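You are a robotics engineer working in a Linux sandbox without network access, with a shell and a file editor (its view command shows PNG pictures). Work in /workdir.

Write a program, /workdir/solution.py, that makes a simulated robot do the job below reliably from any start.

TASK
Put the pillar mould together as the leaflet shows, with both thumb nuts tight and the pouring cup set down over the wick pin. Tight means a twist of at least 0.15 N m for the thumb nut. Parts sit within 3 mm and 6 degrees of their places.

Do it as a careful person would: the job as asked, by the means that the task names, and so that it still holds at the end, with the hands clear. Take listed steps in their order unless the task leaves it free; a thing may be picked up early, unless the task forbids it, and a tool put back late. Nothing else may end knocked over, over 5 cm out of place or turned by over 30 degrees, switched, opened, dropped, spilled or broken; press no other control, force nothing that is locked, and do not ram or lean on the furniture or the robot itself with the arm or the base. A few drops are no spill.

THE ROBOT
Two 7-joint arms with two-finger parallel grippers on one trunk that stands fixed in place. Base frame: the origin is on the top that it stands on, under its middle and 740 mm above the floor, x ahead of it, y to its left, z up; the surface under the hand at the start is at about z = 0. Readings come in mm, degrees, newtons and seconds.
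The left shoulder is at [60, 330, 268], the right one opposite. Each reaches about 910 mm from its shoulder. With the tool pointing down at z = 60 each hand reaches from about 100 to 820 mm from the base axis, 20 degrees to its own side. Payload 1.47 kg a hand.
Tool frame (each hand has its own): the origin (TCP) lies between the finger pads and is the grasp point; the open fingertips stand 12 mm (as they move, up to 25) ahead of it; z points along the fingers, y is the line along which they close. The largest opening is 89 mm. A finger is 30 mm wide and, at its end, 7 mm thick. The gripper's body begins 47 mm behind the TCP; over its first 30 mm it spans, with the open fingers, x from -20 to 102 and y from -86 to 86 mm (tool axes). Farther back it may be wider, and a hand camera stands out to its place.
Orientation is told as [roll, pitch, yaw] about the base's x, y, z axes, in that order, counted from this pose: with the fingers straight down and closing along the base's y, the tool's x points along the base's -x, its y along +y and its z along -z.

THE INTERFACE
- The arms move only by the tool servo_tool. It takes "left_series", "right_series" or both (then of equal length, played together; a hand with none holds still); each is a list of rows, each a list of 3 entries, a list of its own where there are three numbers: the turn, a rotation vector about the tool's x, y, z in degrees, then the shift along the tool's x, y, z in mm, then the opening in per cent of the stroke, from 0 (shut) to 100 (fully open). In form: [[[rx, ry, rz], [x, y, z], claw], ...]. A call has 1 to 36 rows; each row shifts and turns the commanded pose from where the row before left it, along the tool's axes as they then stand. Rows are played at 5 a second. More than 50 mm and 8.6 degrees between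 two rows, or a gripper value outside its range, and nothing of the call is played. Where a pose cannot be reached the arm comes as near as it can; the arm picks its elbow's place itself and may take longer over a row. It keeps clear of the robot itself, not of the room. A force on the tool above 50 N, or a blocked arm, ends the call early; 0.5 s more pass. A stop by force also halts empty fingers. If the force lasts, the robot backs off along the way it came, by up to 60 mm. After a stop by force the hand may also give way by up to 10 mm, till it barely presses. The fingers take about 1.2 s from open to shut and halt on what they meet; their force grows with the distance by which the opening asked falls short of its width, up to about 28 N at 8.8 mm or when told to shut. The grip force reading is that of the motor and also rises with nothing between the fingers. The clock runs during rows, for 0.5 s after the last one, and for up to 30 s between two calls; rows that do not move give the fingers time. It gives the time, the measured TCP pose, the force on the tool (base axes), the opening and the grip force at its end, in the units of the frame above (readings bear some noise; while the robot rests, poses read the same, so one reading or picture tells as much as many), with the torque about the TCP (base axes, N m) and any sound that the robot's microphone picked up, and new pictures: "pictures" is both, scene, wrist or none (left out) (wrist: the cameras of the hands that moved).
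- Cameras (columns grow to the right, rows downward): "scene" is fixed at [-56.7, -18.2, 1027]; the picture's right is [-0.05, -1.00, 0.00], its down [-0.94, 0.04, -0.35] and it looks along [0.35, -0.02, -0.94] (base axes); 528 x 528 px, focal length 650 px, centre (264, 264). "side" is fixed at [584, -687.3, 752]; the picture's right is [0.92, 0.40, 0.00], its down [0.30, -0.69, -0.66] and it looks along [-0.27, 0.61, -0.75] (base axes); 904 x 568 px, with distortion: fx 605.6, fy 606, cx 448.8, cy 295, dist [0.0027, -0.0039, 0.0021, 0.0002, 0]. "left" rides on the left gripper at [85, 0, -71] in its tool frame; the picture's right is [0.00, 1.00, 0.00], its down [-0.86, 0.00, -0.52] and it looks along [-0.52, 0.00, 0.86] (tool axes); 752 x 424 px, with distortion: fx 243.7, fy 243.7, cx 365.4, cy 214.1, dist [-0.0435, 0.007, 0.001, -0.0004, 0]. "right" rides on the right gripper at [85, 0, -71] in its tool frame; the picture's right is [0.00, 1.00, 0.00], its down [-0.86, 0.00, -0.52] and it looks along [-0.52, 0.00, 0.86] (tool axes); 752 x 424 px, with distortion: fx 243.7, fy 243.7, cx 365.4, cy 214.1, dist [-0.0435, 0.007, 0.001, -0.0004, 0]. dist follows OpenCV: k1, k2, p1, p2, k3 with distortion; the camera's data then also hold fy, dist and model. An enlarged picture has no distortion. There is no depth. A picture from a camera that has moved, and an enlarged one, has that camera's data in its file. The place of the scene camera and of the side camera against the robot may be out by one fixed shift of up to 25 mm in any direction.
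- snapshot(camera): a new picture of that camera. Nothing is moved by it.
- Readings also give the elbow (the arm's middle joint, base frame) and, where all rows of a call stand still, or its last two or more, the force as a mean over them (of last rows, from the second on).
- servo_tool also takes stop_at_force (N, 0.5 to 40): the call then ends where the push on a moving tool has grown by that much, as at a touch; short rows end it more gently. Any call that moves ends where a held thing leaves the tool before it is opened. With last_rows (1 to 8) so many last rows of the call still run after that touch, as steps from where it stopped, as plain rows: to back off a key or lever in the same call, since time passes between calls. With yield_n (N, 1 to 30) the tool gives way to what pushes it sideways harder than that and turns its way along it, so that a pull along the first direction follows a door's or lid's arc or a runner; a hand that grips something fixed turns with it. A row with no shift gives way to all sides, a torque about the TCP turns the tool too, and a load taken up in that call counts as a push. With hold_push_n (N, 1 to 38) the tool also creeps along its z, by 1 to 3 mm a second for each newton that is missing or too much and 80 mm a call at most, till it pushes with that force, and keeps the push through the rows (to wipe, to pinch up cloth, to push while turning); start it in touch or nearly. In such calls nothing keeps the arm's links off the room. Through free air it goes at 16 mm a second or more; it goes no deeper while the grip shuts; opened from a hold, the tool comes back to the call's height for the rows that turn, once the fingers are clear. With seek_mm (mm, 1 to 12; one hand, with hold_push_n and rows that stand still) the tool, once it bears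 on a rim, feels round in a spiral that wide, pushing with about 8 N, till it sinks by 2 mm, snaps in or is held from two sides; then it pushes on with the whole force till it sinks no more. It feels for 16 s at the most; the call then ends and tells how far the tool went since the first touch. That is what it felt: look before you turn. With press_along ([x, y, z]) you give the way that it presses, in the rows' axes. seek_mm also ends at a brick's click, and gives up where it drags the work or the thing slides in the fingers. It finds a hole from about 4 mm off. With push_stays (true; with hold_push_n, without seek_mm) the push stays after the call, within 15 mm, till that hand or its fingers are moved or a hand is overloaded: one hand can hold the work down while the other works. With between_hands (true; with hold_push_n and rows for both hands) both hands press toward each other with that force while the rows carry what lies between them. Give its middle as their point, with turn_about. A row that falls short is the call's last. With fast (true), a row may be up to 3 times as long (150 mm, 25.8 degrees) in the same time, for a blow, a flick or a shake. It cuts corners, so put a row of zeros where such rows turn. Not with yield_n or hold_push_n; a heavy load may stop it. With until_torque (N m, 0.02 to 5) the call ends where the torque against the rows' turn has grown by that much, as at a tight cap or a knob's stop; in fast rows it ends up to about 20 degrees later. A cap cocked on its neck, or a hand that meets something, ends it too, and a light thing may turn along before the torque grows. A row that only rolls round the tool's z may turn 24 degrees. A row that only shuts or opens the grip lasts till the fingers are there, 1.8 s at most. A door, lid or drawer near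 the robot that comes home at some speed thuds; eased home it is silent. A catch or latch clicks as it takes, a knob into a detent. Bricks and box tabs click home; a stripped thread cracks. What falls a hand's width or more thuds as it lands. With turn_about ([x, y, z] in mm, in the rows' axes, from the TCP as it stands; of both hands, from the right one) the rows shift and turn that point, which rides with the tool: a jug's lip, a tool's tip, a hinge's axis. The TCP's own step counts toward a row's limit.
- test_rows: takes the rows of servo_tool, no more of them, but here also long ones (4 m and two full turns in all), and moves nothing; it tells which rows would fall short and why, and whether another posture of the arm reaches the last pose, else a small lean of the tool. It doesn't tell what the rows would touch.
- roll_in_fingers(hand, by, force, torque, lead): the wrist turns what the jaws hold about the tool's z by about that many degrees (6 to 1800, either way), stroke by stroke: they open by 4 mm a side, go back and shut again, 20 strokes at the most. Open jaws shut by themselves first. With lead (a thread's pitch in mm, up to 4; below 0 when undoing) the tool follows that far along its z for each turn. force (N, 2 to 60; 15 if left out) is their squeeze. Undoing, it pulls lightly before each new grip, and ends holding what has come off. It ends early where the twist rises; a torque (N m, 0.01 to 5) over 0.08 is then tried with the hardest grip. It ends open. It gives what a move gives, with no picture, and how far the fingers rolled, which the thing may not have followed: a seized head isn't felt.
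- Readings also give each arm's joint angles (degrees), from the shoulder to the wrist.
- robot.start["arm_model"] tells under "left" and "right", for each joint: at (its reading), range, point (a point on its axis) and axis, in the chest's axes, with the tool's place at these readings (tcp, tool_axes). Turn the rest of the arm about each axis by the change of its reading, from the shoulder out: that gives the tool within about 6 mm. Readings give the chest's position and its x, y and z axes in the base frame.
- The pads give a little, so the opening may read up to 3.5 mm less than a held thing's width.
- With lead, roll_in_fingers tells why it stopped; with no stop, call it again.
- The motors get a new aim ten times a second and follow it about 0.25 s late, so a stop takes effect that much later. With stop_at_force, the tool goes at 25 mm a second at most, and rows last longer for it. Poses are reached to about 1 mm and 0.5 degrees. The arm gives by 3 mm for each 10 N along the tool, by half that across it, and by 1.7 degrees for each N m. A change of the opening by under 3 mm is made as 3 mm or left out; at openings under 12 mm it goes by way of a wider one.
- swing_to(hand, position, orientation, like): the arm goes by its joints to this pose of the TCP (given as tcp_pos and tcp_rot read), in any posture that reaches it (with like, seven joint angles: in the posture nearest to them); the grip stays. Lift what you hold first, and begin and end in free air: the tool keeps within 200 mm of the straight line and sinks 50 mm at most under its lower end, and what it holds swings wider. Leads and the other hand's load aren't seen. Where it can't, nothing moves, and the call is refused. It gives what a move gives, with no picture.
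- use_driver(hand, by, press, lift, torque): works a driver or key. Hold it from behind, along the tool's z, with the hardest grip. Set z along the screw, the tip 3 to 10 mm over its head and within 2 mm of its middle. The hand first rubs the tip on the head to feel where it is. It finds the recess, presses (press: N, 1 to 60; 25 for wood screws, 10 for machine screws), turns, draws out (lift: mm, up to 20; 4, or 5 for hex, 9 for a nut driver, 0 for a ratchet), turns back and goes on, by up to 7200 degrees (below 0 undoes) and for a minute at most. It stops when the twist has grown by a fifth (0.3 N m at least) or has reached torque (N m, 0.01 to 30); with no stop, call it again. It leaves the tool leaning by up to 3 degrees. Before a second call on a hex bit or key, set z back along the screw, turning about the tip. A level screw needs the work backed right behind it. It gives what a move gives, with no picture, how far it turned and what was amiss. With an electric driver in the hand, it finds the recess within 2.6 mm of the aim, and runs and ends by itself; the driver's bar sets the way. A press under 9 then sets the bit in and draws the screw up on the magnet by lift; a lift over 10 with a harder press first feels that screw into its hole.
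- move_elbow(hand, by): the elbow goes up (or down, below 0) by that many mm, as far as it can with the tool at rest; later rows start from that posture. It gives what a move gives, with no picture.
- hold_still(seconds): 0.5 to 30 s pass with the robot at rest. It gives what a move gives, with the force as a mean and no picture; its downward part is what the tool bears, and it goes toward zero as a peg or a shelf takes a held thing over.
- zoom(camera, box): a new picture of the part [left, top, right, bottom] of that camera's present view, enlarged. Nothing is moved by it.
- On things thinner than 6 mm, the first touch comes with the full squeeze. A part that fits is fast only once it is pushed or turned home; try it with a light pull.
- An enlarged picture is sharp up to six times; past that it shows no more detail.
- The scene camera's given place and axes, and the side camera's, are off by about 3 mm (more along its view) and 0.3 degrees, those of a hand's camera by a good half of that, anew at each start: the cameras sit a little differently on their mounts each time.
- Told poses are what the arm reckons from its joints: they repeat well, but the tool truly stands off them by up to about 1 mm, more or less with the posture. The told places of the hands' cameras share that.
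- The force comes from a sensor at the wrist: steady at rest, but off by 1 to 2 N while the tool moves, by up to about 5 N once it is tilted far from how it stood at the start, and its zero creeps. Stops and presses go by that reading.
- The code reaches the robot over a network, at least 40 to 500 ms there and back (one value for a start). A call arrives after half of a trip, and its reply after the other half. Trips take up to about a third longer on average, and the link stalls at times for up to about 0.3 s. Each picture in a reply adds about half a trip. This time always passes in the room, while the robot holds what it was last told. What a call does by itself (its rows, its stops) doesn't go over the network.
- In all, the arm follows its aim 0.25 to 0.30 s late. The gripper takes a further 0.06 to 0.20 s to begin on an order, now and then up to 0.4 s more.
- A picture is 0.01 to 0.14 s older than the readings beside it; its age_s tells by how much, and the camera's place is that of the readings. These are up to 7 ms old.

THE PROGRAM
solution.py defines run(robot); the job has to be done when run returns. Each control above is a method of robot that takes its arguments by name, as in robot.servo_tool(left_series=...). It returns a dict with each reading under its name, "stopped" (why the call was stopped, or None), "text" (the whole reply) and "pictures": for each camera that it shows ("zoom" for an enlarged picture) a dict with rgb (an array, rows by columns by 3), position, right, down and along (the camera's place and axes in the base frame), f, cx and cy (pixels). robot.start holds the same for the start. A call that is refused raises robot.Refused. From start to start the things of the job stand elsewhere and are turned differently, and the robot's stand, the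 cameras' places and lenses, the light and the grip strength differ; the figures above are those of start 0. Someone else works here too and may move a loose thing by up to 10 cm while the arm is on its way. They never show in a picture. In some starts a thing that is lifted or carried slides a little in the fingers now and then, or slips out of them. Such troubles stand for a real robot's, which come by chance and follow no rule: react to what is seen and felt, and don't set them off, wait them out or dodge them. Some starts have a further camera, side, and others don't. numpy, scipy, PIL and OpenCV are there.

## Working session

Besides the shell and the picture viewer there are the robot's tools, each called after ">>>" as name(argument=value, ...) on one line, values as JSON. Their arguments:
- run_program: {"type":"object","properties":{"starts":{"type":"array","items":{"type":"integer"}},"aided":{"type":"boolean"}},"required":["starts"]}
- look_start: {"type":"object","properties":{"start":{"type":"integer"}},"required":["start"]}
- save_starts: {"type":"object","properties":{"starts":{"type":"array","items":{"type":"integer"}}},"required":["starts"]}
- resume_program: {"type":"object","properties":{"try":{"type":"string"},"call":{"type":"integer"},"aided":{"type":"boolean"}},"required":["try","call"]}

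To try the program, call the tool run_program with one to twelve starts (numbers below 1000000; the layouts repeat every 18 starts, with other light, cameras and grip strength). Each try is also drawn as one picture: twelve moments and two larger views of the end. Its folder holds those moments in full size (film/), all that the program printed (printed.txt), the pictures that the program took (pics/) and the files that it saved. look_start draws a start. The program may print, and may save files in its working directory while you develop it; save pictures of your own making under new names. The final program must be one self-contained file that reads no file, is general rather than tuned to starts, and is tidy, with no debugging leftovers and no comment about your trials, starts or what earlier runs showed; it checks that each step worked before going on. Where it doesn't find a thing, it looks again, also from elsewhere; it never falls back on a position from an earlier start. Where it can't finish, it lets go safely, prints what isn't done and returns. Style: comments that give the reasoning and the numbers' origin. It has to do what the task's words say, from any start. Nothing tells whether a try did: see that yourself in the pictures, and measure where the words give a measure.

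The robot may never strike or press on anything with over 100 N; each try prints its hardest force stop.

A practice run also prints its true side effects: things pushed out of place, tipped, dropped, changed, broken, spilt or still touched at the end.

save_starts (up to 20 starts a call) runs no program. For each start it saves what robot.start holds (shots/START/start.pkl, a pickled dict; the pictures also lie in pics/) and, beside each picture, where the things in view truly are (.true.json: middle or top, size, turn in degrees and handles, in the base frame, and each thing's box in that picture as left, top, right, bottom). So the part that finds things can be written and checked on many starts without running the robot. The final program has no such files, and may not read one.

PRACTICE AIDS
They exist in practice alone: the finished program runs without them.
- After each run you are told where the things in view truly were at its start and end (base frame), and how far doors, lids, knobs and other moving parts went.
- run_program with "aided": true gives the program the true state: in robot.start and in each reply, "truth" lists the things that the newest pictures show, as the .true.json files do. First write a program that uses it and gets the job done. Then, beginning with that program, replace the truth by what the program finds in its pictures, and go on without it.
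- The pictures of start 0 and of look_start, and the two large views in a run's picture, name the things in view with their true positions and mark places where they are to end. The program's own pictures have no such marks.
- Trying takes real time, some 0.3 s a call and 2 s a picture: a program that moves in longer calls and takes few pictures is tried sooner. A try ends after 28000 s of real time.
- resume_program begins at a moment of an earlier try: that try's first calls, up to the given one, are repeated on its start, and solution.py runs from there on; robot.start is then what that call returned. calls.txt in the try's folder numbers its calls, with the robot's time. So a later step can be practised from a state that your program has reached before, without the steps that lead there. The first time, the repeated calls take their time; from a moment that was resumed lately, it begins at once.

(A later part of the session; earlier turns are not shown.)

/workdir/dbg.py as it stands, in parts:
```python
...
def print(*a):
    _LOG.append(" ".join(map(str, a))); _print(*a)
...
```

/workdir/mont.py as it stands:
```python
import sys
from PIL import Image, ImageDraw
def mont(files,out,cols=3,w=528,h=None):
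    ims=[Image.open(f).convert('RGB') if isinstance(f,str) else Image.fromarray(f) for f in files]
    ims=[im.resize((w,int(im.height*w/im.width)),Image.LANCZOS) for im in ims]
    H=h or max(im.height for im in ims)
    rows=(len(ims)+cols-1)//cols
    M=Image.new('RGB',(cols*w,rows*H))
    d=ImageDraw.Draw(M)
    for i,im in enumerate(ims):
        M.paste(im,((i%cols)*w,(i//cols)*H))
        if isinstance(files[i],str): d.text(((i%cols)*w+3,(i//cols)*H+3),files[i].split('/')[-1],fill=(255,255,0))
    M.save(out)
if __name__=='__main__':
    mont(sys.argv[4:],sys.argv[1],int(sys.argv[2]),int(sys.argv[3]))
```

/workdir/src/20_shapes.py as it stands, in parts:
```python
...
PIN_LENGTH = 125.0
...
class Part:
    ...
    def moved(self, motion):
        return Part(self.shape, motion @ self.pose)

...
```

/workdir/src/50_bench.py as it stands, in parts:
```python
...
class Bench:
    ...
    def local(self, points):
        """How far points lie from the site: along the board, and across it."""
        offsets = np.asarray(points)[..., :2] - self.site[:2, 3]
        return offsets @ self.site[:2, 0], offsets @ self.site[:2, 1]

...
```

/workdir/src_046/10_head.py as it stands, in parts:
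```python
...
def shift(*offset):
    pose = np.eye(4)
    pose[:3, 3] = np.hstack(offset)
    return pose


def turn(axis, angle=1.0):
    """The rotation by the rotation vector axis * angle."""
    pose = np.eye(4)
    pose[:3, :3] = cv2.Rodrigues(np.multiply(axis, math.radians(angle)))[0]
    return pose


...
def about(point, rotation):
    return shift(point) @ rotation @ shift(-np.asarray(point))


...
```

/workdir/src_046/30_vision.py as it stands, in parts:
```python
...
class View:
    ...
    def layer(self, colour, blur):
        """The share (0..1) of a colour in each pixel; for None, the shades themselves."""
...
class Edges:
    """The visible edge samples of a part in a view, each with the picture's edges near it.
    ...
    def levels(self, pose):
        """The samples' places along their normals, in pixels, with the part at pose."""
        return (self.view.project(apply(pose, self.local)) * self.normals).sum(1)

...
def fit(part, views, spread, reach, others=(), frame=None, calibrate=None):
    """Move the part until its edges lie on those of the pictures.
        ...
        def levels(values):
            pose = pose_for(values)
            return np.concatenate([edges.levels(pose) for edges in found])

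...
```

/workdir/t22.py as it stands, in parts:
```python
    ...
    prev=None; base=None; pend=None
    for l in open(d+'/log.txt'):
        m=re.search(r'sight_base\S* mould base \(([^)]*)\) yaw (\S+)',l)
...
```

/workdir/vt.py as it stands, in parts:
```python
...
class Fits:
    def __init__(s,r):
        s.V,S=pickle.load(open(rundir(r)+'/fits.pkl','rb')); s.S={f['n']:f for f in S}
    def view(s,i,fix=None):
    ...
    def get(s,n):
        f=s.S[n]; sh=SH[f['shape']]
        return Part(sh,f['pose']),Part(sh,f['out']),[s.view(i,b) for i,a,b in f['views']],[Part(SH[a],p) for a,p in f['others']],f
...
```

>>> run_program(starts=[126,127,128,129,130,132,133,134,135,136,137,139])

```text
start 126: the program ran to its end; ended at 1118 s after 617 calls; force stops 0; side effects: none; picture: runs/049_start126/film.png
truly, at the start (base frame, mm): wick pin middle [413.0, 80.0, 75.0], turned -90.0 degrees; mould half middle [295.0, 269.0, 49.0], turned 142.0 degrees; mould half middle [234.0, -104.0, 49.0], turned -166.0 degrees; clamp collar middle [298.0, -290.0, 21.0], turned -90.0 degrees; top plate middle [403.0, -290.0, 21.0], turned -90.0 degrees; pouring cup middle [461.0, 184.0, 25.0], turned 28.0 degrees; thumb nut middle [457.0, -33.0, 16.0], turned 145.0 degrees; thumb nut middle [491.0, -408.0, 16.0], turned 124.0 degrees; pillar mould leaflet middle [646.0, -57.0, 133.0], turned -90.0 degrees; mould base middle [363.0, -70.0, 70.0], turned -90.0 degrees; grey work board middle [373.0, -70.0, 17.0], turned -90.0 degrees
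truly, at the end (base frame, mm): wick pin middle [363.0, -71.0, 75.0], turned -151.0 degrees; mould half middle [351.0, -71.0, 67.0], turned 90.0 degrees; mould half middle [374.0, -71.0, 67.0], turned -90.0 degrees; clamp collar middle [363.0, -71.0, 71.0], turned -90.0 degrees; top plate middle [363.0, -71.0, 111.0], turned -90.0 degrees; pouring cup middle [364.0, -71.0, 124.0], turned -152.0 degrees; thumb nut middle [363.0, -14.0, 122.0], turned -142.0 degrees; thumb nut middle [363.0, -126.0, 122.0], turned 164.0 degrees
Setback while trying to fit the second mould half: the mould half has slipped out of the fingers.
Setback while trying to fit the second mould half: the second mould half is not on its seat.
Setback while trying to fit the second mould half: the right arm finds no way to a pose.
The mould is put together, both nuts are tight and the cup is on.
cpu 69 pictures 167 calls 614

start 127: the program ran to its end; ended at 911 s after 465 calls; force stops 0; side effects: none; picture: runs/049_start127/film.png
truly, at the start (base frame, mm): wick pin middle [413.0, 180.0, 75.0], turned -90.0 degrees; mould half middle [223.0, -45.0, 49.0], turned -137.0 degrees; mould half middle [224.0, 248.0, 49.0], turned 103.0 degrees; clamp collar middle [298.0, -190.0, 21.0], turned -90.0 degrees; top plate middle [403.0, -190.0, 21.0], turned -90.0 degrees; pouring cup middle [349.0, 339.0, 25.0], turned -142.0 degrees; thumb nut middle [495.0, -86.0, 16.0], turned -179.0 degrees; thumb nut middle [540.0, -253.0, 12.0], turned 96.0 degrees; mould base middle [363.0, 30.0, 70.0], turned -90.0 degrees; grey work board middle [373.0, 30.0, 17.0], turned -90.0 degrees; pillar mould leaflet middle [649.0, 34.0, 133.0], turned -90.0 degrees
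truly, at the end (base frame, mm): wick pin middle [363.0, 30.0, 75.0], turned -120.0 degrees; mould half middle [374.0, 30.0, 67.0], turned -90.0 degrees; mould half middle [352.0, 30.0, 67.0], turned 90.0 degrees; clamp collar middle [364.0, 30.0, 71.0], turned -90.0 degrees; top plate middle [363.0, 30.0, 111.0], turned -90.0 degrees; pouring cup middle [363.0, 30.0, 124.0], turned -51.0 degrees; thumb nut middle [363.0, -26.0, 122.0], turned 160.0 degrees; thumb nut middle [363.0, 86.0, 122.0], turned -126.0 degrees
The mould is put together, both nuts are tight and the cup is on.
cpu 43 pictures 111 calls 465

start 128: the program ran to its end; ended at 1139 s after 530 calls; force stops 0; side effects: none; picture: runs/049_start128/film.png
truly, at the start (base frame, mm): wick pin middle [363.0, 230.0, 75.0], turned -90.0 degrees; mould half middle [252.0, 414.0, 49.0], turned -14.0 degrees; mould half middle [207.0, 122.0, 49.0], turned -76.0 degrees; clamp collar middle [248.0, -140.0, 21.0], turned -90.0 degrees; top plate middle [353.0, -140.0, 21.0], turned -90.0 degrees; pouring cup middle [384.0, 308.0, 25.0], turned -46.0 degrees; thumb nut middle [422.0, 8.0, 16.0], turned 140.0 degrees; thumb nut middle [355.0, -238.0, 16.0], turned -66.0 degrees; mould base middle [313.0, 80.0, 70.0], turned -90.0 degrees; pillar mould leaflet middle [590.0, 80.0, 133.0], turned -90.0 degrees; grey work board middle [323.0, 80.0, 17.0], turned -90.0 degrees
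truly, at the end (base frame, mm): wick pin middle [313.0, 80.0, 75.0], turned -120.0 degrees; mould half middle [324.0, 80.0, 67.0], turned -90.0 degrees; mould half middle [302.0, 80.0, 67.0], turned 90.0 degrees; clamp collar middle [313.0, 79.0, 71.0], turned -90.0 degrees; top plate middle [314.0, 80.0, 111.0], turned 90.0 degrees; pouring cup middle [314.0, 80.0, 124.0], turned -166.0 degrees; thumb nut middle [313.0, 24.0, 122.0], turned 86.0 degrees; thumb nut middle [313.0, 136.0, 122.0], turned -102.0 degrees
Setback while trying to fit the second mould half: the mould half has slipped out of the fingers.
The mould is put together, both nuts are tight and the cup is on.
cpu 49 pictures 133 calls 530

start 129: the program ran to its end; ended at 896 s after 444 calls; force stops 0; side effects: none; picture: runs/049_start129/film.png
truly, at the start (base frame, mm): wick pin middle [413.0, 230.0, 75.0], turned -90.0 degrees; mould half middle [259.0, 242.0, 49.0], turned 48.0 degrees; mould half middle [250.0, 321.0, 49.0], turned -33.0 degrees; clamp collar middle [298.0, -140.0, 21.0], turned -90.0 degrees; top plate middle [403.0, -140.0, 21.0], turned -90.0 degrees; pouring cup middle [330.0, 325.0, 25.0], turned -125.0 degrees; thumb nut middle [499.0, -26.0, 16.0], turned 151.0 degrees; thumb nut middle [531.0, -190.0, 16.0], turned -22.0 degrees; mould base middle [363.0, 80.0, 70.0], turned -90.0 degrees; grey work board middle [373.0, 80.0, 17.0], turned -90.0 degrees; pillar mould leaflet middle [644.0, 102.0, 133.0], turned -91.0 degrees
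truly, at the end (base frame, mm): wick pin middle [363.0, 80.0, 75.0], turned -79.0 degrees; mould half middle [374.0, 80.0, 67.0], turned -90.0 degrees; mould half middle [352.0, 80.0, 67.0], turned 90.0 degrees; clamp collar middle [363.0, 80.0, 71.0], turned -90.0 degrees; top plate middle [363.0, 79.0, 111.0], turned -90.0 degrees; pouring cup middle [363.0, 80.0, 124.0], turned 145.0 degrees; thumb nut middle [363.0, 24.0, 122.0], turned -168.0 degrees; thumb nut middle [363.0, 136.0, 122.0], turned -160.0 degrees
The mould is put together, both nuts are tight and the cup is on.
cpu 40 pictures 109 calls 444

start 130: the program ran to its end; ended at 1041 s after 515 calls; force stops 0; side effects: none; picture: runs/049_start130/film.png
truly, at the start (base frame, mm): wick pin middle [413.0, 230.0, 75.0], turned -90.0 degrees; mould half middle [239.0, -8.0, 49.0], turned 100.0 degrees; mould half middle [158.0, 262.0, 11.0], turned 56.0 degrees; clamp collar middle [298.0, -140.0, 21.0], turned -90.0 degrees; top plate middle [403.0, -140.0, 21.0], turned -90.0 degrees; pouring cup middle [401.0, 361.0, 25.0], turned 139.0 degrees; thumb nut middle [452.0, 187.0, 16.0], turned 151.0 degrees; thumb nut middle [460.0, -192.0, 16.0], turned -135.0 degrees; pillar mould leaflet middle [646.0, 83.0, 133.0], turned -92.0 degrees; mould base middle [363.0, 80.0, 70.0], turned -90.0 degrees; grey work board middle [373.0, 80.0, 17.0], turned -90.0 degrees
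truly, at the end (base frame, mm): wick pin middle [363.0, 81.0, 75.0], turned -120.0 degrees; mould half middle [374.0, 81.0, 67.0], turned -90.0 degrees; mould half middle [351.0, 80.0, 67.0], turned 90.0 degrees; clamp collar middle [363.0, 81.0, 71.0], turned -90.0 degrees; top plate middle [362.0, 81.0, 111.0], turned 90.0 degrees; pouring cup middle [363.0, 81.0, 124.0], turned 79.0 degrees; thumb nut middle [363.0, 136.0, 122.0], turned 74.0 degrees; thumb nut middle [363.0, 24.0, 122.0], turned 145.0 degrees
Setback while trying to fit the second mould half: the right arm finds no way to a pose.
The mould is put together, both nuts are tight and the cup is on.
cpu 50 pictures 126 calls 512

start 132: the program ran to its end; ended at 1065 s after 528 calls; force stops 0; side effects: none; picture: runs/049_start132/film.png
truly, at the start (base frame, mm): wick pin middle [413.0, 30.0, 75.0], turned -90.0 degrees; mould half middle [261.0, -64.0, 49.0], turned 117.0 degrees; mould half middle [251.0, 164.0, 49.0], turned 131.0 degrees; clamp collar middle [298.0, -340.0, 21.0], turned -90.0 degrees; top plate middle [403.0, -340.0, 21.0], turned -90.0 degrees; pouring cup middle [506.0, 161.0, 25.0], turned -80.0 degrees; thumb nut middle [488.0, -47.0, 16.0], turned 89.0 degrees; thumb nut middle [483.0, -410.0, 16.0], turned -117.0 degrees; mould base middle [363.0, -120.0, 70.0], turned -90.0 degrees; grey work board middle [373.0, -120.0, 17.0], turned -90.0 degrees; pillar mould leaflet middle [650.0, -112.0, 133.0], turned -91.0 degrees
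truly, at the end (base frame, mm): wick pin middle [363.0, -120.0, 75.0], turned -121.0 degrees; mould half middle [352.0, -120.0, 67.0], turned 90.0 degrees; mould half middle [375.0, -120.0, 67.0], turned -90.0 degrees; clamp collar middle [364.0, -120.0, 71.0], turned 90.0 degrees; top plate middle [363.0, -121.0, 111.0], turned -90.0 degrees; pouring cup middle [363.0, -120.0, 124.0], turned -110.0 degrees; thumb nut middle [363.0, -64.0, 122.0], turned 71.0 degrees; thumb nut middle [363.0, -176.0, 122.0], turned -78.0 degrees
Setback while trying to fit the clamp collar: the clamp collar has slipped out of the fingers.
The mould is put together, both nuts are tight and the cup is on.
cpu 71 pictures 141 calls 528

start 133: the program ran to its end; ended at 985 s after 475 calls; force stops 0; side effects: none; picture: runs/049_start133/film.png
truly, at the start (base frame, mm): wick pin middle [413.0, 80.0, 75.0], turned -90.0 degrees; mould half middle [221.0, -116.0, 49.0], turned -45.0 degrees; mould half middle [230.0, 19.0, 49.0], turned -17.0 degrees; clamp collar middle [298.0, -290.0, 21.0], turned -90.0 degrees; top plate middle [403.0, -290.0, 21.0], turned -90.0 degrees; pouring cup middle [368.0, 150.0, 25.0], turned -46.0 degrees; thumb nut middle [506.0, -34.0, 16.0], turned 52.0 degrees; thumb nut middle [410.0, -403.0, 16.0], turned 47.0 degrees; mould base middle [363.0, -70.0, 70.0], turned -90.0 degrees; grey work board middle [373.0, -70.0, 17.0], turned -90.0 degrees; pillar mould leaflet middle [640.0, -70.0, 133.0], turned -90.0 degrees
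truly, at the end (base frame, mm): wick pin middle [363.0, -70.0, 75.0], turned -150.0 degrees; mould half middle [351.0, -70.0, 67.0], turned 90.0 degrees; mould half middle [374.0, -70.0, 67.0], turned -90.0 degrees; clamp collar middle [363.0, -70.0, 71.0], turned -90.0 degrees; top plate middle [363.0, -69.0, 111.0], turned -90.0 degrees; pouring cup middle [363.0, -70.0, 124.0], turned 135.0 degrees; thumb nut middle [363.0, -126.0, 122.0], turned 149.0 degrees; thumb nut middle [363.0, -14.0, 122.0], turned 94.0 degrees
Giving up: the wick pin has been drawn out of its hole. Not done: fit the wick pin, check the wick pin.
cpu 67 pictures 123 calls 475

start 134: the program ran to its end; ended at 1000 s after 464 calls; force stops 0; side effects: none; picture: runs/049_start134/film.png
truly, at the start (base frame, mm): wick pin middle [363.0, 180.0, 75.0], turned -90.0 degrees; mould half middle [201.0, -57.0, 49.0], turned -4.0 degrees; mould half middle [195.0, 63.0, 49.0], turned 33.0 degrees; clamp collar middle [248.0, -190.0, 21.0], turned -90.0 degrees; top plate middle [353.0, -190.0, 21.0], turned -90.0 degrees; pouring cup middle [288.0, 286.0, 25.0], turned 157.0 degrees; thumb nut middle [434.0, 56.0, 16.0], turned -137.0 degrees; thumb nut middle [449.0, -307.0, 16.0], turned -21.0 degrees; pillar mould leaflet middle [590.0, 30.0, 133.0], turned -90.0 degrees; mould base middle [313.0, 30.0, 70.0], turned -90.0 degrees; grey work board middle [323.0, 30.0, 17.0], turned -90.0 degrees
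truly, at the end (base frame, mm): wick pin middle [313.0, 30.0, 75.0], turned -120.0 degrees; mould half middle [324.0, 30.0, 67.0], turned -90.0 degrees; mould half middle [302.0, 30.0, 67.0], turned 90.0 degrees; clamp collar middle [313.0, 30.0, 71.0], turned -90.0 degrees; top plate middle [313.0, 30.0, 111.0], turned 90.0 degrees; pouring cup middle [313.0, 30.0, 124.0], turned -114.0 degrees; thumb nut middle [313.0, -26.0, 122.0], turned -159.0 degrees; thumb nut middle [313.0, 86.0, 122.0], turned 52.0 degrees
The mould is put together, both nuts are tight and the cup is on.
cpu 55 pictures 118 calls 464

start 135: the program ran to its end; ended at 1030 s after 464 calls; force stops 0; side effects: none; picture: runs/049_start135/film.png
truly, at the start (base frame, mm): wick pin middle [413.0, 180.0, 75.0], turned -90.0 degrees; mould half middle [257.0, 357.0, 49.0], turned 119.0 degrees; mould half middle [261.0, 266.0, 49.0], turned 99.0 degrees; clamp collar middle [298.0, -190.0, 21.0], turned -90.0 degrees; top plate middle [403.0, -190.0, 21.0], turned -90.0 degrees; pouring cup middle [460.0, 294.0, 25.0], turned -77.0 degrees; thumb nut middle [465.0, -61.0, 16.0], turned -84.0 degrees; thumb nut middle [465.0, -259.0, 16.0], turned 106.0 degrees; mould base middle [363.0, 30.0, 70.0], turned -90.0 degrees; grey work board middle [373.0, 30.0, 17.0], turned -90.0 degrees; pillar mould leaflet middle [646.0, 40.0, 133.0], turned -90.0 degrees
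truly, at the end (base frame, mm): wick pin middle [363.0, 30.0, 75.0], turned -120.0 degrees; mould half middle [374.0, 29.0, 67.0], turned -90.0 degrees; mould half middle [352.0, 29.0, 67.0], turned 90.0 degrees; clamp collar middle [364.0, 29.0, 71.0], turned -90.0 degrees; top plate middle [363.0, 30.0, 111.0], turned 90.0 degrees; pouring cup middle [363.0, 29.0, 124.0], turned -76.0 degrees; thumb nut middle [363.0, -26.0, 122.0], turned 106.0 degrees; thumb nut middle [363.0, 86.0, 122.0], turned 118.0 degrees
The mould is put together, both nuts are tight and the cup is on.
cpu 42 pictures 114 calls 464

start 136: the program ran to its end; ended at 1059 s after 496 calls; force stops 0; side effects: none; picture: runs/049_start136/film.png
truly, at the start (base frame, mm): wick pin middle [413.0, 180.0, 75.0], turned -90.0 degrees; mould half middle [234.0, 50.0, 20.0], turned 162.0 degrees; mould half middle [232.0, 174.0, 49.0], turned 127.0 degrees; clamp collar middle [298.0, -190.0, 21.0], turned -90.0 degrees; top plate middle [403.0, -190.0, 21.0], turned -90.0 degrees; pouring cup middle [382.0, 303.0, 25.0], turned -100.0 degrees; thumb nut middle [467.0, 35.0, 16.0], turned -167.0 degrees; thumb nut middle [351.0, -295.0, 16.0], turned -62.0 degrees; mould base middle [363.0, 30.0, 70.0], turned -90.0 degrees; grey work board middle [373.0, 30.0, 17.0], turned -90.0 degrees; pillar mould leaflet middle [650.0, 51.0, 133.0], turned -90.0 degrees
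truly, at the end (base frame, mm): wick pin middle [363.0, 31.0, 75.0], turned -120.0 degrees; mould half middle [374.0, 30.0, 67.0], turned -90.0 degrees; mould half middle [352.0, 30.0, 67.0], turned 90.0 degrees; clamp collar middle [363.0, 30.0, 71.0], turned -90.0 degrees; top plate middle [363.0, 31.0, 111.0], turned -90.0 degrees; pouring cup middle [362.0, 31.0, 124.0], turned 109.0 degrees; thumb nut middle [363.0, -26.0, 122.0], turned 173.0 degrees; thumb nut middle [363.0, 86.0, 122.0], turned -81.0 degrees
The mould is put together, both nuts are tight and the cup is on.
cpu 69 pictures 125 calls 496

start 137: the program ran to its end; ended at 1011 s after 465 calls; force stops 0; side effects: none; picture: runs/049_start137/film.png
truly, at the start (base frame, mm): wick pin middle [363.0, 180.0, 75.0], turned -90.0 degrees; mould half middle [193.0, 333.0, 49.0], turned -169.0 degrees; mould half middle [204.0, 236.0, 49.0], turned 120.0 degrees; clamp collar middle [248.0, -190.0, 21.0], turned -90.0 degrees; top plate middle [353.0, -190.0, 21.0], turned -90.0 degrees; pouring cup middle [436.0, 338.0, 25.0], turned 70.0 degrees; thumb nut middle [405.0, -110.0, 16.0], turned 71.0 degrees; thumb nut middle [410.0, -196.0, 16.0], turned 103.0 degrees; mould base middle [313.0, 30.0, 70.0], turned -90.0 degrees; pillar mould leaflet middle [596.0, 6.0, 133.0], turned -89.0 degrees; grey work board middle [323.0, 30.0, 17.0], turned -90.0 degrees
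truly, at the end (base frame, mm): wick pin middle [313.0, 30.0, 75.0], turned -120.0 degrees; mould half middle [324.0, 30.0, 67.0], turned -90.0 degrees; mould half middle [302.0, 30.0, 67.0], turned 90.0 degrees; clamp collar middle [313.0, 31.0, 71.0], turned -90.0 degrees; top plate middle [313.0, 30.0, 111.0], turned 90.0 degrees; pouring cup middle [312.0, 30.0, 124.0], turned 40.0 degrees; thumb nut middle [313.0, -26.0, 122.0], turned -12.0 degrees; thumb nut middle [313.0, 86.0, 122.0], turned -152.0 degrees
The mould is put together, both nuts are tight and the cup is on.
cpu 45 pictures 111 calls 465

start 139: the program ran to its end; ended at 953 s after 438 calls; force stops 0; side effects: none; picture: runs/049_start139/film.png
truly, at the start (base frame, mm): wick pin middle [413.0, 30.0, 75.0], turned -90.0 degrees; mould half middle [250.0, 44.0, 49.0], turned -134.0 degrees; mould half middle [261.0, -30.0, 49.0], turned 138.0 degrees; clamp collar middle [298.0, -340.0, 21.0], turned -90.0 degrees; top plate middle [403.0, -340.0, 21.0], turned -90.0 degrees; pouring cup middle [356.0, 197.0, 25.0], turned -131.0 degrees; thumb nut middle [514.0, -170.0, 16.0], turned -23.0 degrees; thumb nut middle [531.0, -376.0, 16.0], turned 132.0 degrees; pillar mould leaflet middle [640.0, -120.0, 133.0], turned -90.0 degrees; mould base middle [363.0, -120.0, 70.0], turned -90.0 degrees; grey work board middle [373.0, -120.0, 17.0], turned -90.0 degrees
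truly, at the end (base frame, mm): wick pin middle [363.0, -120.0, 75.0], turned -120.0 degrees; mould half middle [375.0, -121.0, 67.0], turned -90.0 degrees; mould half middle [352.0, -121.0, 67.0], turned 90.0 degrees; clamp collar middle [363.0, -120.0, 71.0], turned 90.0 degrees; top plate middle [363.0, -120.0, 111.0], turned -89.0 degrees; pouring cup middle [364.0, -120.0, 124.0], turned 79.0 degrees; thumb nut middle [363.0, -176.0, 122.0], turned 75.0 degrees; thumb nut middle [363.0, -64.0, 122.0], turned 172.0 degrees
The mould is put together, both nuts are tight and the cup is on.
cpu 39 pictures 111 calls 438
```

```bash
cd /workdir && ./L 49_133 | tail -8 | cut -c1-170; n=$(./L 49_133 | grep pin_is_down | tail -1 | awk '{print $1}' | tr -d fit); python3 vt.py 49_133 $n
```

```text
   fit228 sight_pin<pin_is_down wick pin (364.89,-72.82,74.43) yaw 0.03 tilt 2.25 share 0.64 moved (0.0,-0.0,-0.0) (0.2,0.1,0.0)
   fit229 sight_pin<pin_is_down wick pin (363.68,-72.94,74.48) yaw -0.03 tilt 2.10 share 0.63 moved (0.0,-0.0,0.0) (0.3,0.8,0.0)
   fit230 sight_pin<pin_is_down wick pin (363.69,-68.20,74.47) yaw 0.00 tilt 2.23 share 0.53 moved (0.0,0.0,0.0) (-0.4,-0.1,0.0)
   fit231 sight_pin<pin_is_down wick pin (365.29,-68.78,74.45) yaw -0.03 tilt 2.19 share 0.55 moved (0.0,0.0,-0.0) (0.1,0.5,-0.0)
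   fit232 sight_pin<pin_is_down wick pin (363.43,-68.78,74.48) yaw 0.03 tilt 1.74 share 0.53 moved (0.0,0.0,0.0) (0.1,0.6,-0.0)
   fit233 pin_is_down<check_pin wick pin (363.58,-70.64,90.15) yaw 0.00 tilt 0.29 share 0.81 moved (-0.2,0.0,0.7) (-0.0,0.3,0.0)
Giving up: the wick pin has been drawn out of its hole. Not done: fit the wick pin, check the wick pin.
cpu 67 pictures 123 calls 475
```

View /workdir/v/f.png

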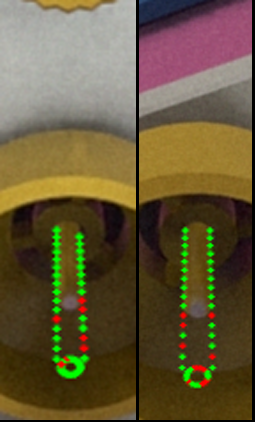

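```bash
cd /workdir && sed -n 1,330p src/30_vision.py
```

```text
# ----------------------------------------------------------------------------------------
# Vision
# ----------------------------------------------------------------------------------------

class Camera:
    """fix is the camera's true pose in the frame of its told pose; calibration finds it."""

    def __init__(self, name):
        self.name, self.fix = name, np.eye(4)


def told_pose(picture):
    return from_axes(*(picture[key] for key in ("position", "right", "down", "along")))


class View:
    """One picture with its camera; for a hand camera also the tool's pose and opening."""

    def __init__(self, picture, camera, tool=None, width=None, gain=None):
        self.camera, self.told, self.tool, self.width = camera, told_pose(picture), tool, width
        self.focal = np.array([picture["f"], picture.get("fy", picture["f"])])
        self.centre = np.array([picture["cx"], picture["cy"]]) - 0.5  # array indices
        self.dist = np.array(picture.get("dist", np.zeros(5)), float)
        rgb = picture["rgb"].astype(np.float32)
        self.size = np.array(rgb.shape[1::-1])
        self.gain = grey_balance(rgb) if gain is None else gain
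        self.rgb = rgb * self.gain
        self._layers = {}

    @property
    def pose(self):
        return self.told @ self.camera.fix

    @property
    def eye(self):
        return place(self.pose)

    def project(self, points):
        """Pixels of points; those behind the lens or far outside it land off the picture."""
        local = apply(inverse(self.pose), points)
        depth = np.maximum(local[..., 2], 1e-3)
        x, y = local[..., 0] / depth, local[..., 1] / depth
        k1, k2, p1, p2, k3 = self.dist
        r2 = np.minimum(x * x + y * y, 6.0)
        scale = 1 + r2 * (k1 + r2 * (k2 + r2 * k3))
        bent = np.stack([x * scale + 2 * p1 * x * y + p2 * (r2 + 2 * x * x),
                         y * scale + 2 * p2 * x * y + p1 * (r2 + 2 * y * y)], -1)
        return np.where(r2[..., None] < 6.0, bent * self.focal + self.centre, -1e4)

    def rays(self, pixels):
        flat = (np.asarray(pixels, float).reshape(-1, 1, 2) - self.centre) / self.focal
        flat = cv2.undistortPoints(flat, np.eye(3), self.dist).reshape(-1, 2)
        return unit(np.c_[flat, np.ones(len(flat))]) @ self.pose[:3, :3].T

    def on_level(self, pixels, z):
        """Where the rays through the pixels meet the level plane at height z."""
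        rays = self.rays(pixels)
        return self.eye + rays * ((z - self.eye[2]) / np.minimum(rays[:, 2], -1e-3))[:, None]

    def pixels_per_mm(self, point):
        return self.focal[0] / max(apply(inverse(self.pose), point)[2], 20.0)

    def in_frame(self, pixels, margin=3):
        return np.all((pixels >= margin) & (pixels < self.size - margin), axis=-1)

    def behind_gripper(self, points):
        """Which points this camera's own fingers or palm hide."""
        if self.tool is None:
            return np.zeros(len(points), bool)
        to_tool = inverse(self.tool)
        eye = apply(to_tool, self.eye)
        ways = apply(to_tool, points) - eye
        boxes = gripper_boxes(self.width)[:-3] + [[-1, -0.3, -1], [1, 0.3, 1]]
        cuts = (boxes[:, :, None, :] - eye) / np.where(abs(ways) < 1e-9, 1e-9, ways)
        enter, leave = cuts.min(1).max(-1), cuts.max(1).min(-1)
        return np.any((enter < leave) & (enter < 1) & (leave > 0), axis=0)

    def layer(self, colour, blur):
        """The share (0..1) of a colour in each pixel; for None, the shades themselves."""
        if (colour, blur) not in self._layers:
            if colour is None:
                image = np.sqrt(self.rgb + 10)  # evens out edges in light and in shadow
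            else:
                image = colour_share(cv2.GaussianBlur(self.rgb, (0, 0), 0.8), colour)
            self._layers[colour, blur] = cv2.GaussianBlur(image, (0, 0), blur)
        return self._layers[colour, blur]


def grey_balance(rgb):
    """Gains that take out the colour cast: board, table and walls are mostly grey."""
    pixels = rgb[::4, ::4].reshape(-1, 3)
    top, low = pixels.max(1), pixels.min(1)
    grey = pixels[(top > 45) & (top < 250) & (top - low < 0.25 * top)]
    if len(grey) < 200:
        return np.ones(3, np.float32)
    return 1 / np.median(grey / grey.mean(1, keepdims=True), axis=0)


def colour_share(rgb, colour):
    """Chroma over brightness, so that shadow hardly matters; 0.5 is the border.

    The parts reach about twice the border's value. The pink wall, the blue-grey camera
    pole and the wooden stand (against yellow) stay at about half of it.
    """
    r, g, b = np.moveaxis(rgb / (rgb.sum(-1, keepdims=True) + 25), -1, 0)
    strength = {"pink": lambda: np.minimum(r - g, 2.2 * (b - g)) / 0.09,
                "blue": lambda: np.minimum(b - r, 2.5 * (g - r)) / 0.14,
                "yellow": lambda: np.minimum(g - b, r - b) / 0.14}[colour]()
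    return np.clip(strength - 0.5, 0, 1).astype(np.float32)


def crosses(part, points, directions, steps):
    """Whether the lines from points along directions, tried at steps, enter the part."""
    to_part = inverse(part.pose)
    start, way = apply(to_part, points), directions @ to_part[:3, :3].T
    near = np.linalg.norm(np.cross(part.shape.middle - start, way), axis=1) < part.shape.radius
    hit = np.zeros(len(points), bool)
    tried = start[near, None] + steps[:, None] * way[near, None]
    hit[near] = part.shape.contains(tried).any(1)
    return hit


SIGHT_STEPS = np.r_[0.3, 0.6, 1, 1.5, 2.2, 3, 4, 5.5, np.arange(7, 200, 2.0)]


def visible_edges(part, view, others):
    """Edge samples of a part that the view shows: points and tangents, in the base frame."""
    samples = part.shape.edges_from(apply(inverse(part.pose), view.eye))
    points, tangents = apply(part.pose, samples[:, :3]), samples[:, 3:] @ part.pose[:3, :3].T
    keep = view.in_frame(view.project(points)) & ~view.behind_gripper(points)
    for blocker in (part, *others):
        index = np.flatnonzero(keep)
        keep[index] = ~crosses(blocker, points[index], unit(view.eye - points[index]), SIGHT_STEPS)
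    return points[keep], tangents[keep]


class Edges:
    """The visible edge samples of a part in a view, each with the picture's edges near it.

    With by_colour only the silhouette counts, and only where the part's colour ends the
    right way round: that finds the part from far off. Without, any change of shade does.
    """

    PEAKS = 4

    def __init__(self, part, view, others, reach, by_colour):
        self.view = view
        points, tangents = visible_edges(part, view, others)
        sight = unit(view.eye - points)
        across = unit(np.cross(tangents, sight))
        if by_colour:
            steps = np.r_[-SIGHT_STEPS[:50], 0, SIGHT_STEPS[:50]]
            inner, outer = (crosses(part, points + s * across, sight, steps) for s in (-0.7, 0.7))
            across *= np.where(inner, 1, -1)[:, None]
            keep = inner != outer
            for other in others:
                if other.shape.colour == part.shape.colour:  # no border shows against it
                    keep &= ~crosses(other, points + 3 * across, -sight, SIGHT_STEPS)
            points, tangents, across = points[keep], tangents[keep], across[keep]
        self.local = apply(inverse(part.pose), points)
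        pixels = view.project(points)
        along = unit(view.project(points + 0.1 * tangents) - pixels)
        self.normals = along[:, ::-1] * [1, -1]
        self.normals *= np.sign(((view.project(points + across) - pixels) * self.normals)
                                .sum(1, keepdims=True))
        self.scale = view.pixels_per_mm(part.middle)
        self.peaks = self.strength = np.zeros((len(points), self.PEAKS))
        if len(points):
            self._search(pixels, along, max(reach * self.scale, 3.0),
                         part.shape.colour if by_colour else None)

    def _search(self, pixels, along, reach, colour):
        step = max(0.5, reach / 24)
        offsets = step * np.arange(-round(reach / step) - 2, round(reach / step) + 3)
        image = self.view.layer(colour, max(0.7, round(step)))
        profile = 0
        for slide in (-1.5, 0, 1.5):  # a mean along the edge quiets the grain
            at = (pixels + slide * along)[:, None] + offsets[:, None] * self.normals[:, None]
            profile = profile + cv2.remap(image, at.astype(np.float32), None, cv2.INTER_CUBIC,
                                          borderMode=cv2.BORDER_REPLICATE) / 3
        change = profile[:, :-2] - profile[:, 2:]
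        # Scaled so that a clear edge gives about 1 and grain about 0.1.
        slope = np.maximum(change, 0) / 0.15 if colour else np.linalg.norm(change, axis=2) / 0.6
        before, here, after = slope[:, :-2], slope[:, 1:-1], slope[:, 2:]
        strength = here * ((here > before) & (here >= after) & (here > 0.2))
        exact = offsets[2:-2] + step * (before - after) / (2 * np.minimum(
            before - 2 * here + after, -1e-6))
        best = np.argsort(-strength, axis=1)[:, :self.PEAKS]
        self.strength = np.minimum(np.take_along_axis(strength, best, 1), 2.0)
        found = np.where(self.strength > 0, np.take_along_axis(exact, best, 1), 0)
        self.peaks = (pixels * self.normals).sum(1, keepdims=True) + found

    def levels(self, pose):
        """The samples' places along their normals, in pixels, with the part at pose."""
        return (self.view.project(apply(pose, self.local)) * self.normals).sum(1)

    def match(self, levels, tolerance):
        """Each sample's distance to the edge that suits it best, and the trust in it."""
        sigma = max(tolerance * self.scale, 0.7)
        gaps = self.peaks - levels[:, None]
        trust = np.sqrt(self.strength) * np.exp(-0.5 * (gaps / sigma) ** 2)
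        best = trust.argmax(1)[:, None]
        return (np.take_along_axis(gaps, best, 1)[:, 0],
                np.take_along_axis(trust, best, 1)[:, 0] / sigma ** 2)

    def hits(self, pose):
        near = abs(self.peaks - self.levels(pose)[:, None]) < max(0.35 * self.scale, 1.0)
        return np.any(near & (self.strength > 0), axis=1)


# How far a pose may stray from the first guess: three shifts (mm), three turns (degrees).
FREE = (10, 10, 10, 20, 20, 20)
RESTING = (10, 10, 1.5, 0.3, 0.3, 10)
LEVEL = (10, 10, 0.01, 0.01, 0.01, 10)
MOUNT_SPREAD = (2.5, 2.5, 3.5, 0.25, 0.25, 0.25)  # the stated error of a hand camera's pose


def nudge(step):
    return shift(step[:3]) @ turn(step[3:])


def fit(part, views, spread, reach, others=(), frame=None, calibrate=None):
    """Move the part until its edges lie on those of the pictures.

    It moves in the axes of frame (by default the base's, about the part's middle), held
    back by spread. reach is how far off the guess may be. calibrate names a camera whose
    mounting error is found along with it. Returns the part and the share of its visible
    edges that the pictures bear out. The right pose gives a share of 0.7 to 1 (less for the
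    thin pin, or in shadow), a wrong one seldom over 0.6; the callers' limits lie about there.
    """
    frame = shift(part.middle) if frame is None else frame
    start, first_fix = inverse(frame) @ part.pose, calibrate and calibrate.fix
    prior = 1 / np.square(np.r_[spread, MOUNT_SPREAD if calibrate else []])
    state = np.zeros(len(prior))

    def pose_for(values):
        if calibrate:
            calibrate.fix = first_fix @ nudge(values[6:])
        return frame @ nudge(values[:6]) @ start

    coarse = [reach / 2 ** k for k in range(6) if reach / 2 ** k > 1.1]
    stages = [(stage, bool(part.shape.colour)) for stage in coarse]
    stages += [(stage, False) for stage in (1.8, 1.0, 0.7) if stage <= reach]
    for stage, by_colour in stages:
        moved = Part(part.shape, pose_for(state))
        found = [Edges(moved, view, others, stage, by_colour) for view in views]
        found = [edges for edges in found if len(edges.local)]
        if not found:
            return Part(part.shape, pose_for(0 * state)), 0.0

        def levels(values):
            pose = pose_for(values)
            return np.concatenate([edges.levels(pose) for edges in found])

        jacobian = np.column_stack([(levels(state + 0.01 * e) - levels(state - 0.01 * e)) / 0.02
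                                    for e in np.eye(len(state))])
        for tolerance in stage * np.geomspace(0.6, 0.2, 6):
            pose = pose_for(state)
            gaps, trust = np.hstack([edges.match(edges.levels(pose), tolerance) for edges in found])
            weighted = jacobian.T * trust * 0.25  # neighbouring samples share their errors
            state = state + np.linalg.solve(weighted @ jacobian + np.diag(prior),
                                            weighted @ gaps - prior * state)
    pose = pose_for(state)
    hits = np.concatenate([edges.hits(pose) for edges in found])
    return Part(part.shape, pose), hits.sum() / max(len(hits), 25)


def levelled(part):
    """The part turned by the least angle that lays it squarely on a level top."""
    up = part.pose[2, :3]
    if part.shape.is_round and abs(up[2]) < 0.7:
        square = up * (1, 1, 0)
    else:
        square = up * (abs(up) == abs(up).max())
    return part.moved(about(part.middle, least_turn(part.pose[:3, :3] @ square, Z)))


def refit(part, views, reach, others=()):
    """Fit a part that most likely rests squarely, but may lean on something."""
    if part.shape is PIN and part.tilt < 10:  # it stands in a hole, and can only lean
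        return fit(part, views, (1.5, 1.5, 0.3, 1.2, 1.2, 0.1), min(reach, 4), others,
                   frame=shift(place(part.pose)))
    rested, share = levelled(part), 0.0
    if alike(rested.pose, part.pose, math.inf, 20):
        rested, share = fit(rested, views, RESTING, reach, others)
    if share > 0.85 or part.shape is PIN and len(views) < 2:  # one view leaves a rod's tilt open
        return rested, share
    tilted, tilted_share = fit(part, views, FREE, reach, others)
    return (tilted, tilted_share) if tilted_share > share + 0.08 else (rested, share)


def slid_along(pin, views, others):
    """The pin slid along itself to where most of it shows, since its sides cannot tell that;
    and whether its sides end there. Those of a long rim, which may pass for it, go on."""
    def evidence(guess, way):
        guess = guess.moved(shift(way * guess.axis))
        return sum((Edges(guess, view, others, 0.7, False).hits(guess.pose) - 0.5).sum()
                   for view in views)

    pin = pin.moved(shift(max(range(-36, 37, 3), key=lambda way: evidence(pin, way)) * pin.axis))
    # 40 mm of both sides make 32 samples in each view.
    return pin, evidence(pin, 0) - max(evidence(pin, 40), evidence(pin, -40)) > 6 * len(views)


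def new_colour(view, colour, known):
    """The pixels of a colour that no known part accounts for."""
    mask = (view.layer(colour, 0.7) > 0.5).astype(np.uint8)
    mask = cv2.morphologyEx(mask, cv2.MORPH_CLOSE, np.ones((3, 3), np.uint8))
    for part in known:
        wooden = part.shape in (STAND, BAR)  # wood may pass for yellow
        if part.shape.colour == colour or wooden and colour == "yellow":
            mask[cv2.dilate(silhouette(part, view, 1), np.ones((7, 7), np.uint8)) > 0] = 0
    return mask


def blobs(view, colour, z, known):
    """Patches of a colour that are no known part: their middles at height z and sizes in mm^2."""
    _, _, stats, centres = cv2.connectedComponentsWithStats(new_colour(view, colour, known))
    result = []
    for area, centre in zip(stats[1:, cv2.CC_STAT_AREA], centres[1:]):
        if area >= 20:
            point = view.on_level(centre, z)[0]
            slant = unit(point - view.eye) @ view.pose[:3, 2]
            if not view.behind_gripper(point[None])[0]:
                result.append((point, area * slant / view.pixels_per_mm(point) ** 2))
    return result


def silhouette(part, view, shrink):
    """The part's outline filled in, in a picture that is shrink times smaller."""
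```

```bash
cd /workdir && cat > t25.py <<'EOF'
from vt import *
import os
rows=[]
for d in sorted(glob.glob('/workdir/runs/0[3-4]*_start*')):
    if not os.path.exists(d+'/fits.pkl') or not os.path.exists(d+'/log.txt'): continue
    ls=[l for l in open(d+'/log.txt') if 'pin_is_down<check_pin' in l and 'fit' in l]
    if not ls: continue
    r=os.path.basename(d).replace('_start','_'); F=Fits(r); n=int(ls[-1].split()[0][3:])
    g,p,views,others,f=F.get(n)
    out=[]
    for down in (0,15):   # 15: as if the pin were seated 15 lower, so that it now stands 15 high
        high,_=fit(g.moved(shift(-down*g.axis)),views,(1,)*6,1.8,others)
        low=g.moved(shift(-(15+down)*g.axis))
        v=[]
        for e in [Edges(high,view,others,0.7,False) for view in views]:
            near=abs(e.peaks-e.levels(high.pose)[:,None])<max(0.35*e.scale,1.0)
            v.append(np.c_[e.local[:,2],(e.strength*near).max(1)])
        v=np.vstack(v); b=v[v[:,0]>PIN_LENGTH-11,1]; c=v[v[:,0]<PIN_LENGTH-15,1]
        low,sl=fit(low,views,(1,)*6,1.8,others)
        w=[]
        for e in [Edges(low,view,others,0.7,False) for view in views]:
            near=abs(e.peaks-e.levels(low.pose)[:,None])<max(0.35*e.scale,1.0)
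            w.append(np.c_[e.local[:,2],(e.strength*near).max(1)])
        w=np.vstack(w); t=w[w[:,0]>PIN_LENGTH-0.1,1]; tb=v[v[:,0]>PIN_LENGTH-0.1,1]
        out+=[(b>0).mean(),b.mean(),c.mean() if len(c) else 0,tb.mean(),t.mean()]
    print(r,np.round(out[:5],2),np.round(out[5:],2))
EOF
python3 t25.py
```

```text
032_37 [0.61 0.46 1.53 0.57 1.81] [0.94 1.67 1.79 1.81 0.27]
033_40 [0.24 0.21 1.5  0.3  2.  ] [0.96 1.89 1.63 2.   0.38]
033_51 [0.56 0.31 1.69 0.35 1.53] [0.83 1.53 1.75 1.53 0.29]
034_113 [0.35 0.32 1.18 0.38 1.56] [0.91 1.44 1.41 1.56 0.22]
034_114 [0.41 0.26 1.77 0.34 1.86] [0.94 1.8  1.92 1.86 0.24]
034_115 [0.31 0.16 1.95 0.22 1.63] [0.87 1.74 1.85 1.63 0.16]
034_116 [0.3  0.13 1.66 0.17 2.  ] [0.98 1.92 1.69 2.   0.16]
034_117 [0.52 0.24 1.66 0.31 1.82] [0.98 1.73 1.81 1.82 0.19]
034_118 [0.5  0.36 1.11 0.47 1.75] [0.93 1.5  1.51 1.75 0.23]
034_119 [0.57 0.34 1.28 0.38 1.27] [0.83 1.24 1.43 1.27 0.28]
034_120 [0.3  0.1  1.73 0.12 2.  ] [1.   1.94 1.76 2.   0.24]
034_121 [0.37 0.29 1.81 0.39 1.94] [1.   1.88 1.83 1.94 0.12]
034_122 [0.41 0.31 1.39 0.4  1.57] [0.93 1.46 1.73 1.57 0.21]
034_123 [0.57 0.3  1.66 0.35 1.51] [0.89 1.55 1.77 1.51 0.37]
034_124 [0.41 0.21 1.9  0.27 1.8 ] [0.98 1.8  2.   1.8  0.19]
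035_125 [0.52 0.23 1.38 0.29 1.73] [0.94 1.59 1.69 1.73 0.28]
035_131 [0.19 0.17 1.61 0.22 1.72] [0.94 1.66 1.68 1.72 0.21]
035_138 [0.37 0.17 1.51 0.23 2.  ] [0.96 1.87 1.6  2.   0.4 ]
035_156 [0.28 0.23 1.71 0.31 1.8 ] [0.93 1.74 1.83 1.8  0.43]
036_41 [0.28 0.2  1.48 0.27 1.95] [0.98 1.86 1.71 1.95 0.19]
036_42 [0.56 0.35 1.74 0.43 1.91] [0.96 1.81 1.96 1.91 0.22]
036_43 [0.24 0.25 1.99 0.35 1.46] [0.81 1.61 1.99 1.46 0.3 ]
036_44 [0.26 0.21 1.89 0.3  2.  ] [1.   1.98 1.96 2.   0.25]
036_45 [0.28 0.18 1.37 0.24 1.72] [0.98 1.6  1.54 1.72 0.13]
036_46 [0.44 0.15 1.63 0.19 1.91] [0.96 1.85 1.66 1.91 0.15]
049_126 [0.65 0.26 1.92 0.28 1.69] [0.94 1.75 1.97 1.69 0.18]
049_127 [0.54 0.3  1.45 0.4  1.52] [0.91 1.47 1.67 1.52 0.18]
049_128 [0.28 0.17 1.55 0.18 1.49] [0.87 1.45 1.73 1.49 0.33]
049_129 [0.22 0.19 1.68 0.27 1.99] [0.98 1.89 1.78 1.99 0.21]
049_130 [0.31 0.24 1.54 0.29 1.58] [0.89 1.49 1.83 1.58 0.35]
049_132 [0.7  0.29 1.9  0.34 1.73] [0.98 1.78 1.88 1.73 0.23]
049_133 [0.78 0.34 1.84 0.37 1.75] [0.94 1.78 1.87 1.75 0.22]
049_134 [0.78 0.32 1.64 0.32 1.99] [0.98 1.91 1.64 1.99 0.39]
049_135 [0.22 0.23 1.59 0.3  1.72] [0.91 1.62 1.76 1.72 0.21]
049_136 [0.65 0.43 1.16 0.54 1.72] [0.93 1.49 1.56 1.72 0.29]
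049_137 [0.56 0.26 1.71 0.31 1.44] [0.89 1.47 1.89 1.44 0.33]
049_139 [0.52 0.28 1.14 0.38 1.7 ] [0.96 1.57 1.43 1.7  0.27]
```

```bash
cd /workdir && cat > t26.py <<'EOF'
from vt import *
import os
def strengths(part,views,others):
    v=[]
    for e in [Edges(part,view,others,0.7,False) for view in views]:
        near=abs(e.peaks-e.levels(part.pose)[:,None])<max(0.35*e.scale,1.0)
        v.append((e.strength*near).max(1))
    return np.concatenate(v)
for d in sorted(glob.glob('/workdir/runs/049_start*'))+sorted(glob.glob('/workdir/runs/034_start*')):
    ls=[l for l in open(d+'/log.txt') if (' inspect<fit_part' in l or 'review<confirm' in l) and 'fit' in l and 'wick' not in l]
    r=os.path.basename(d).replace('_start','_'); F=Fits(r); good=[];bad=[];noise=[]
    for l in ls[::2]:
        g,p,views,others,f=F.get(int(l.split()[0][3:]))
        s=strengths(p,views,others); good.append([(s>t).mean() for t in (0,0.35,0.5)])
        w,_=fit(p.moved(shift(7,9,0)@about(p.middle,turn(Z,13))),views,(2,)*6,3,others)
        s=strengths(w,views,others); bad.append([(s>t).mean() for t in (0,0.35,0.5)])
        im=views[-1].layer(None,0.7); noise.append(np.median(np.linalg.norm(im[:,:-1]-im[:,1:],axis=2))/0.6)
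    print(r,'good mean',np.mean(good,0).round(2),'min',np.min(good,0).round(2),'| bad mean',np.mean(bad,0).round(2),'max',np.max(bad,0).round(2),'noise',np.round([np.min(noise),np.max(noise)],2))
EOF
python3 t26.py
```

```text
049_126 good mean [0.89 0.87 0.86] min [0.41 0.37 0.36] | bad mean [0.32 0.16 0.12] max [0.61 0.31 0.24] noise [0.05 0.14]
049_127 good mean [0.93 0.91 0.88] min [0.7  0.68 0.64] | bad mean [0.33 0.15 0.12] max [0.59 0.22 0.16] noise [0.05 0.13]
049_128 good mean [0.94 0.93 0.91] min [0.79 0.78 0.76] | bad mean [0.3  0.16 0.13] max [0.51 0.27 0.22] noise [0.05 0.11]
049_129 good mean [0.95 0.93 0.91] min [0.74 0.73 0.7 ] | bad mean [0.33 0.17 0.13] max [0.62 0.28 0.21] noise [0.04 0.12]
049_130 good mean [0.95 0.93 0.91] min [0.8  0.78 0.74] | bad mean [0.33 0.18 0.13] max [0.74 0.33 0.24] noise [0.06 0.15]
049_132 good mean [0.86 0.85 0.83] min [0.67 0.64 0.63] | bad mean [0.39 0.2  0.14] max [0.66 0.44 0.43] noise [0.09 0.15]
049_133 good mean [0.84 0.83 0.81] min [0.38 0.37 0.37] | bad mean [0.29 0.16 0.12] max [0.63 0.3  0.23] noise [0.04 0.14]
049_134 good mean [0.87 0.84 0.82] min [0.74 0.52 0.41] | bad mean [0.43 0.22 0.14] max [0.69 0.39 0.31] noise [0.06 0.16]
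049_135 good mean [0.93 0.91 0.9 ] min [0.78 0.77 0.74] | bad mean [0.24 0.15 0.13] max [0.49 0.22 0.21] noise [0.05 0.08]
049_136 good mean [0.88 0.86 0.84] min [0.22 0.21 0.2 ] | bad mean [0.33 0.15 0.11] max [0.59 0.25 0.24] noise [0.05 0.14]
049_137 good mean [0.92 0.9  0.88] min [0.77 0.75 0.72] | bad mean [0.27 0.14 0.11] max [0.55 0.25 0.19] noise [0.04 0.12]
049_139 good mean [0.9  0.88 0.86] min [0.81 0.79 0.73] | bad mean [0.24 0.13 0.11] max [0.38 0.24 0.24] noise [0.04 0.09]
034_113 good mean [0.91 0.89 0.88] min [0.78 0.76 0.75] | bad mean [0.22 0.14 0.12] max [0.38 0.24 0.2 ] noise [0.04 0.09]
034_114 good mean [0.91 0.89 0.87] min [0.76 0.76 0.75] | bad mean [0.29 0.15 0.12] max [0.43 0.24 0.2 ] noise [0.07 0.09]
034_115 good mean [0.92 0.91 0.9 ] min [0.76 0.74 0.74] | bad mean [0.31 0.16 0.12] max [0.44 0.25 0.24] noise [0.06 0.12]
034_116 good mean [0.85 0.83 0.82] min [0.5  0.5  0.49] | bad mean [0.2  0.13 0.11] max [0.27 0.2  0.19] noise [0.05 0.07]
034_117 good mean [0.92 0.89 0.87] min [0.65 0.46 0.46] | bad mean [0.39 0.17 0.12] max [0.71 0.32 0.21] noise [0.08 0.13]
034_118 good mean [0.93 0.92 0.89] min [0.76 0.75 0.74] | bad mean [0.4  0.17 0.11] max [0.68 0.31 0.27] noise [0.09 0.14]
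034_119 good mean [0.87 0.85 0.84] min [0.63 0.52 0.51] | bad mean [0.31 0.15 0.11] max [0.6  0.25 0.16] noise [0.05 0.15]
034_120 good mean [0.92 0.9  0.87] min [0.75 0.74 0.7 ] | bad mean [0.2  0.12 0.1 ] max [0.3  0.19 0.15] noise [0.05 0.1 ]
034_121 good mean [0.87 0.85 0.83] min [0.67 0.63 0.61] | bad mean [0.26 0.16 0.13] max [0.49 0.45 0.44] noise [0.06 0.09]
034_122 good mean [0.88 0.87 0.85] min [0.69 0.67 0.66] | bad mean [0.23 0.13 0.11] max [0.35 0.27 0.26] noise [0.05 0.1 ]
034_123 good mean [0.92 0.9  0.89] min [0.72 0.61 0.6 ] | bad mean [0.42 0.17 0.11] max [0.58 0.26 0.19] noise [0.1  0.14]
034_124 good mean [0.94 0.92 0.91] min [0.81 0.81 0.8 ] | bad mean [0.23 0.13 0.1 ] max [0.39 0.19 0.16] noise [0.04 0.09]
```

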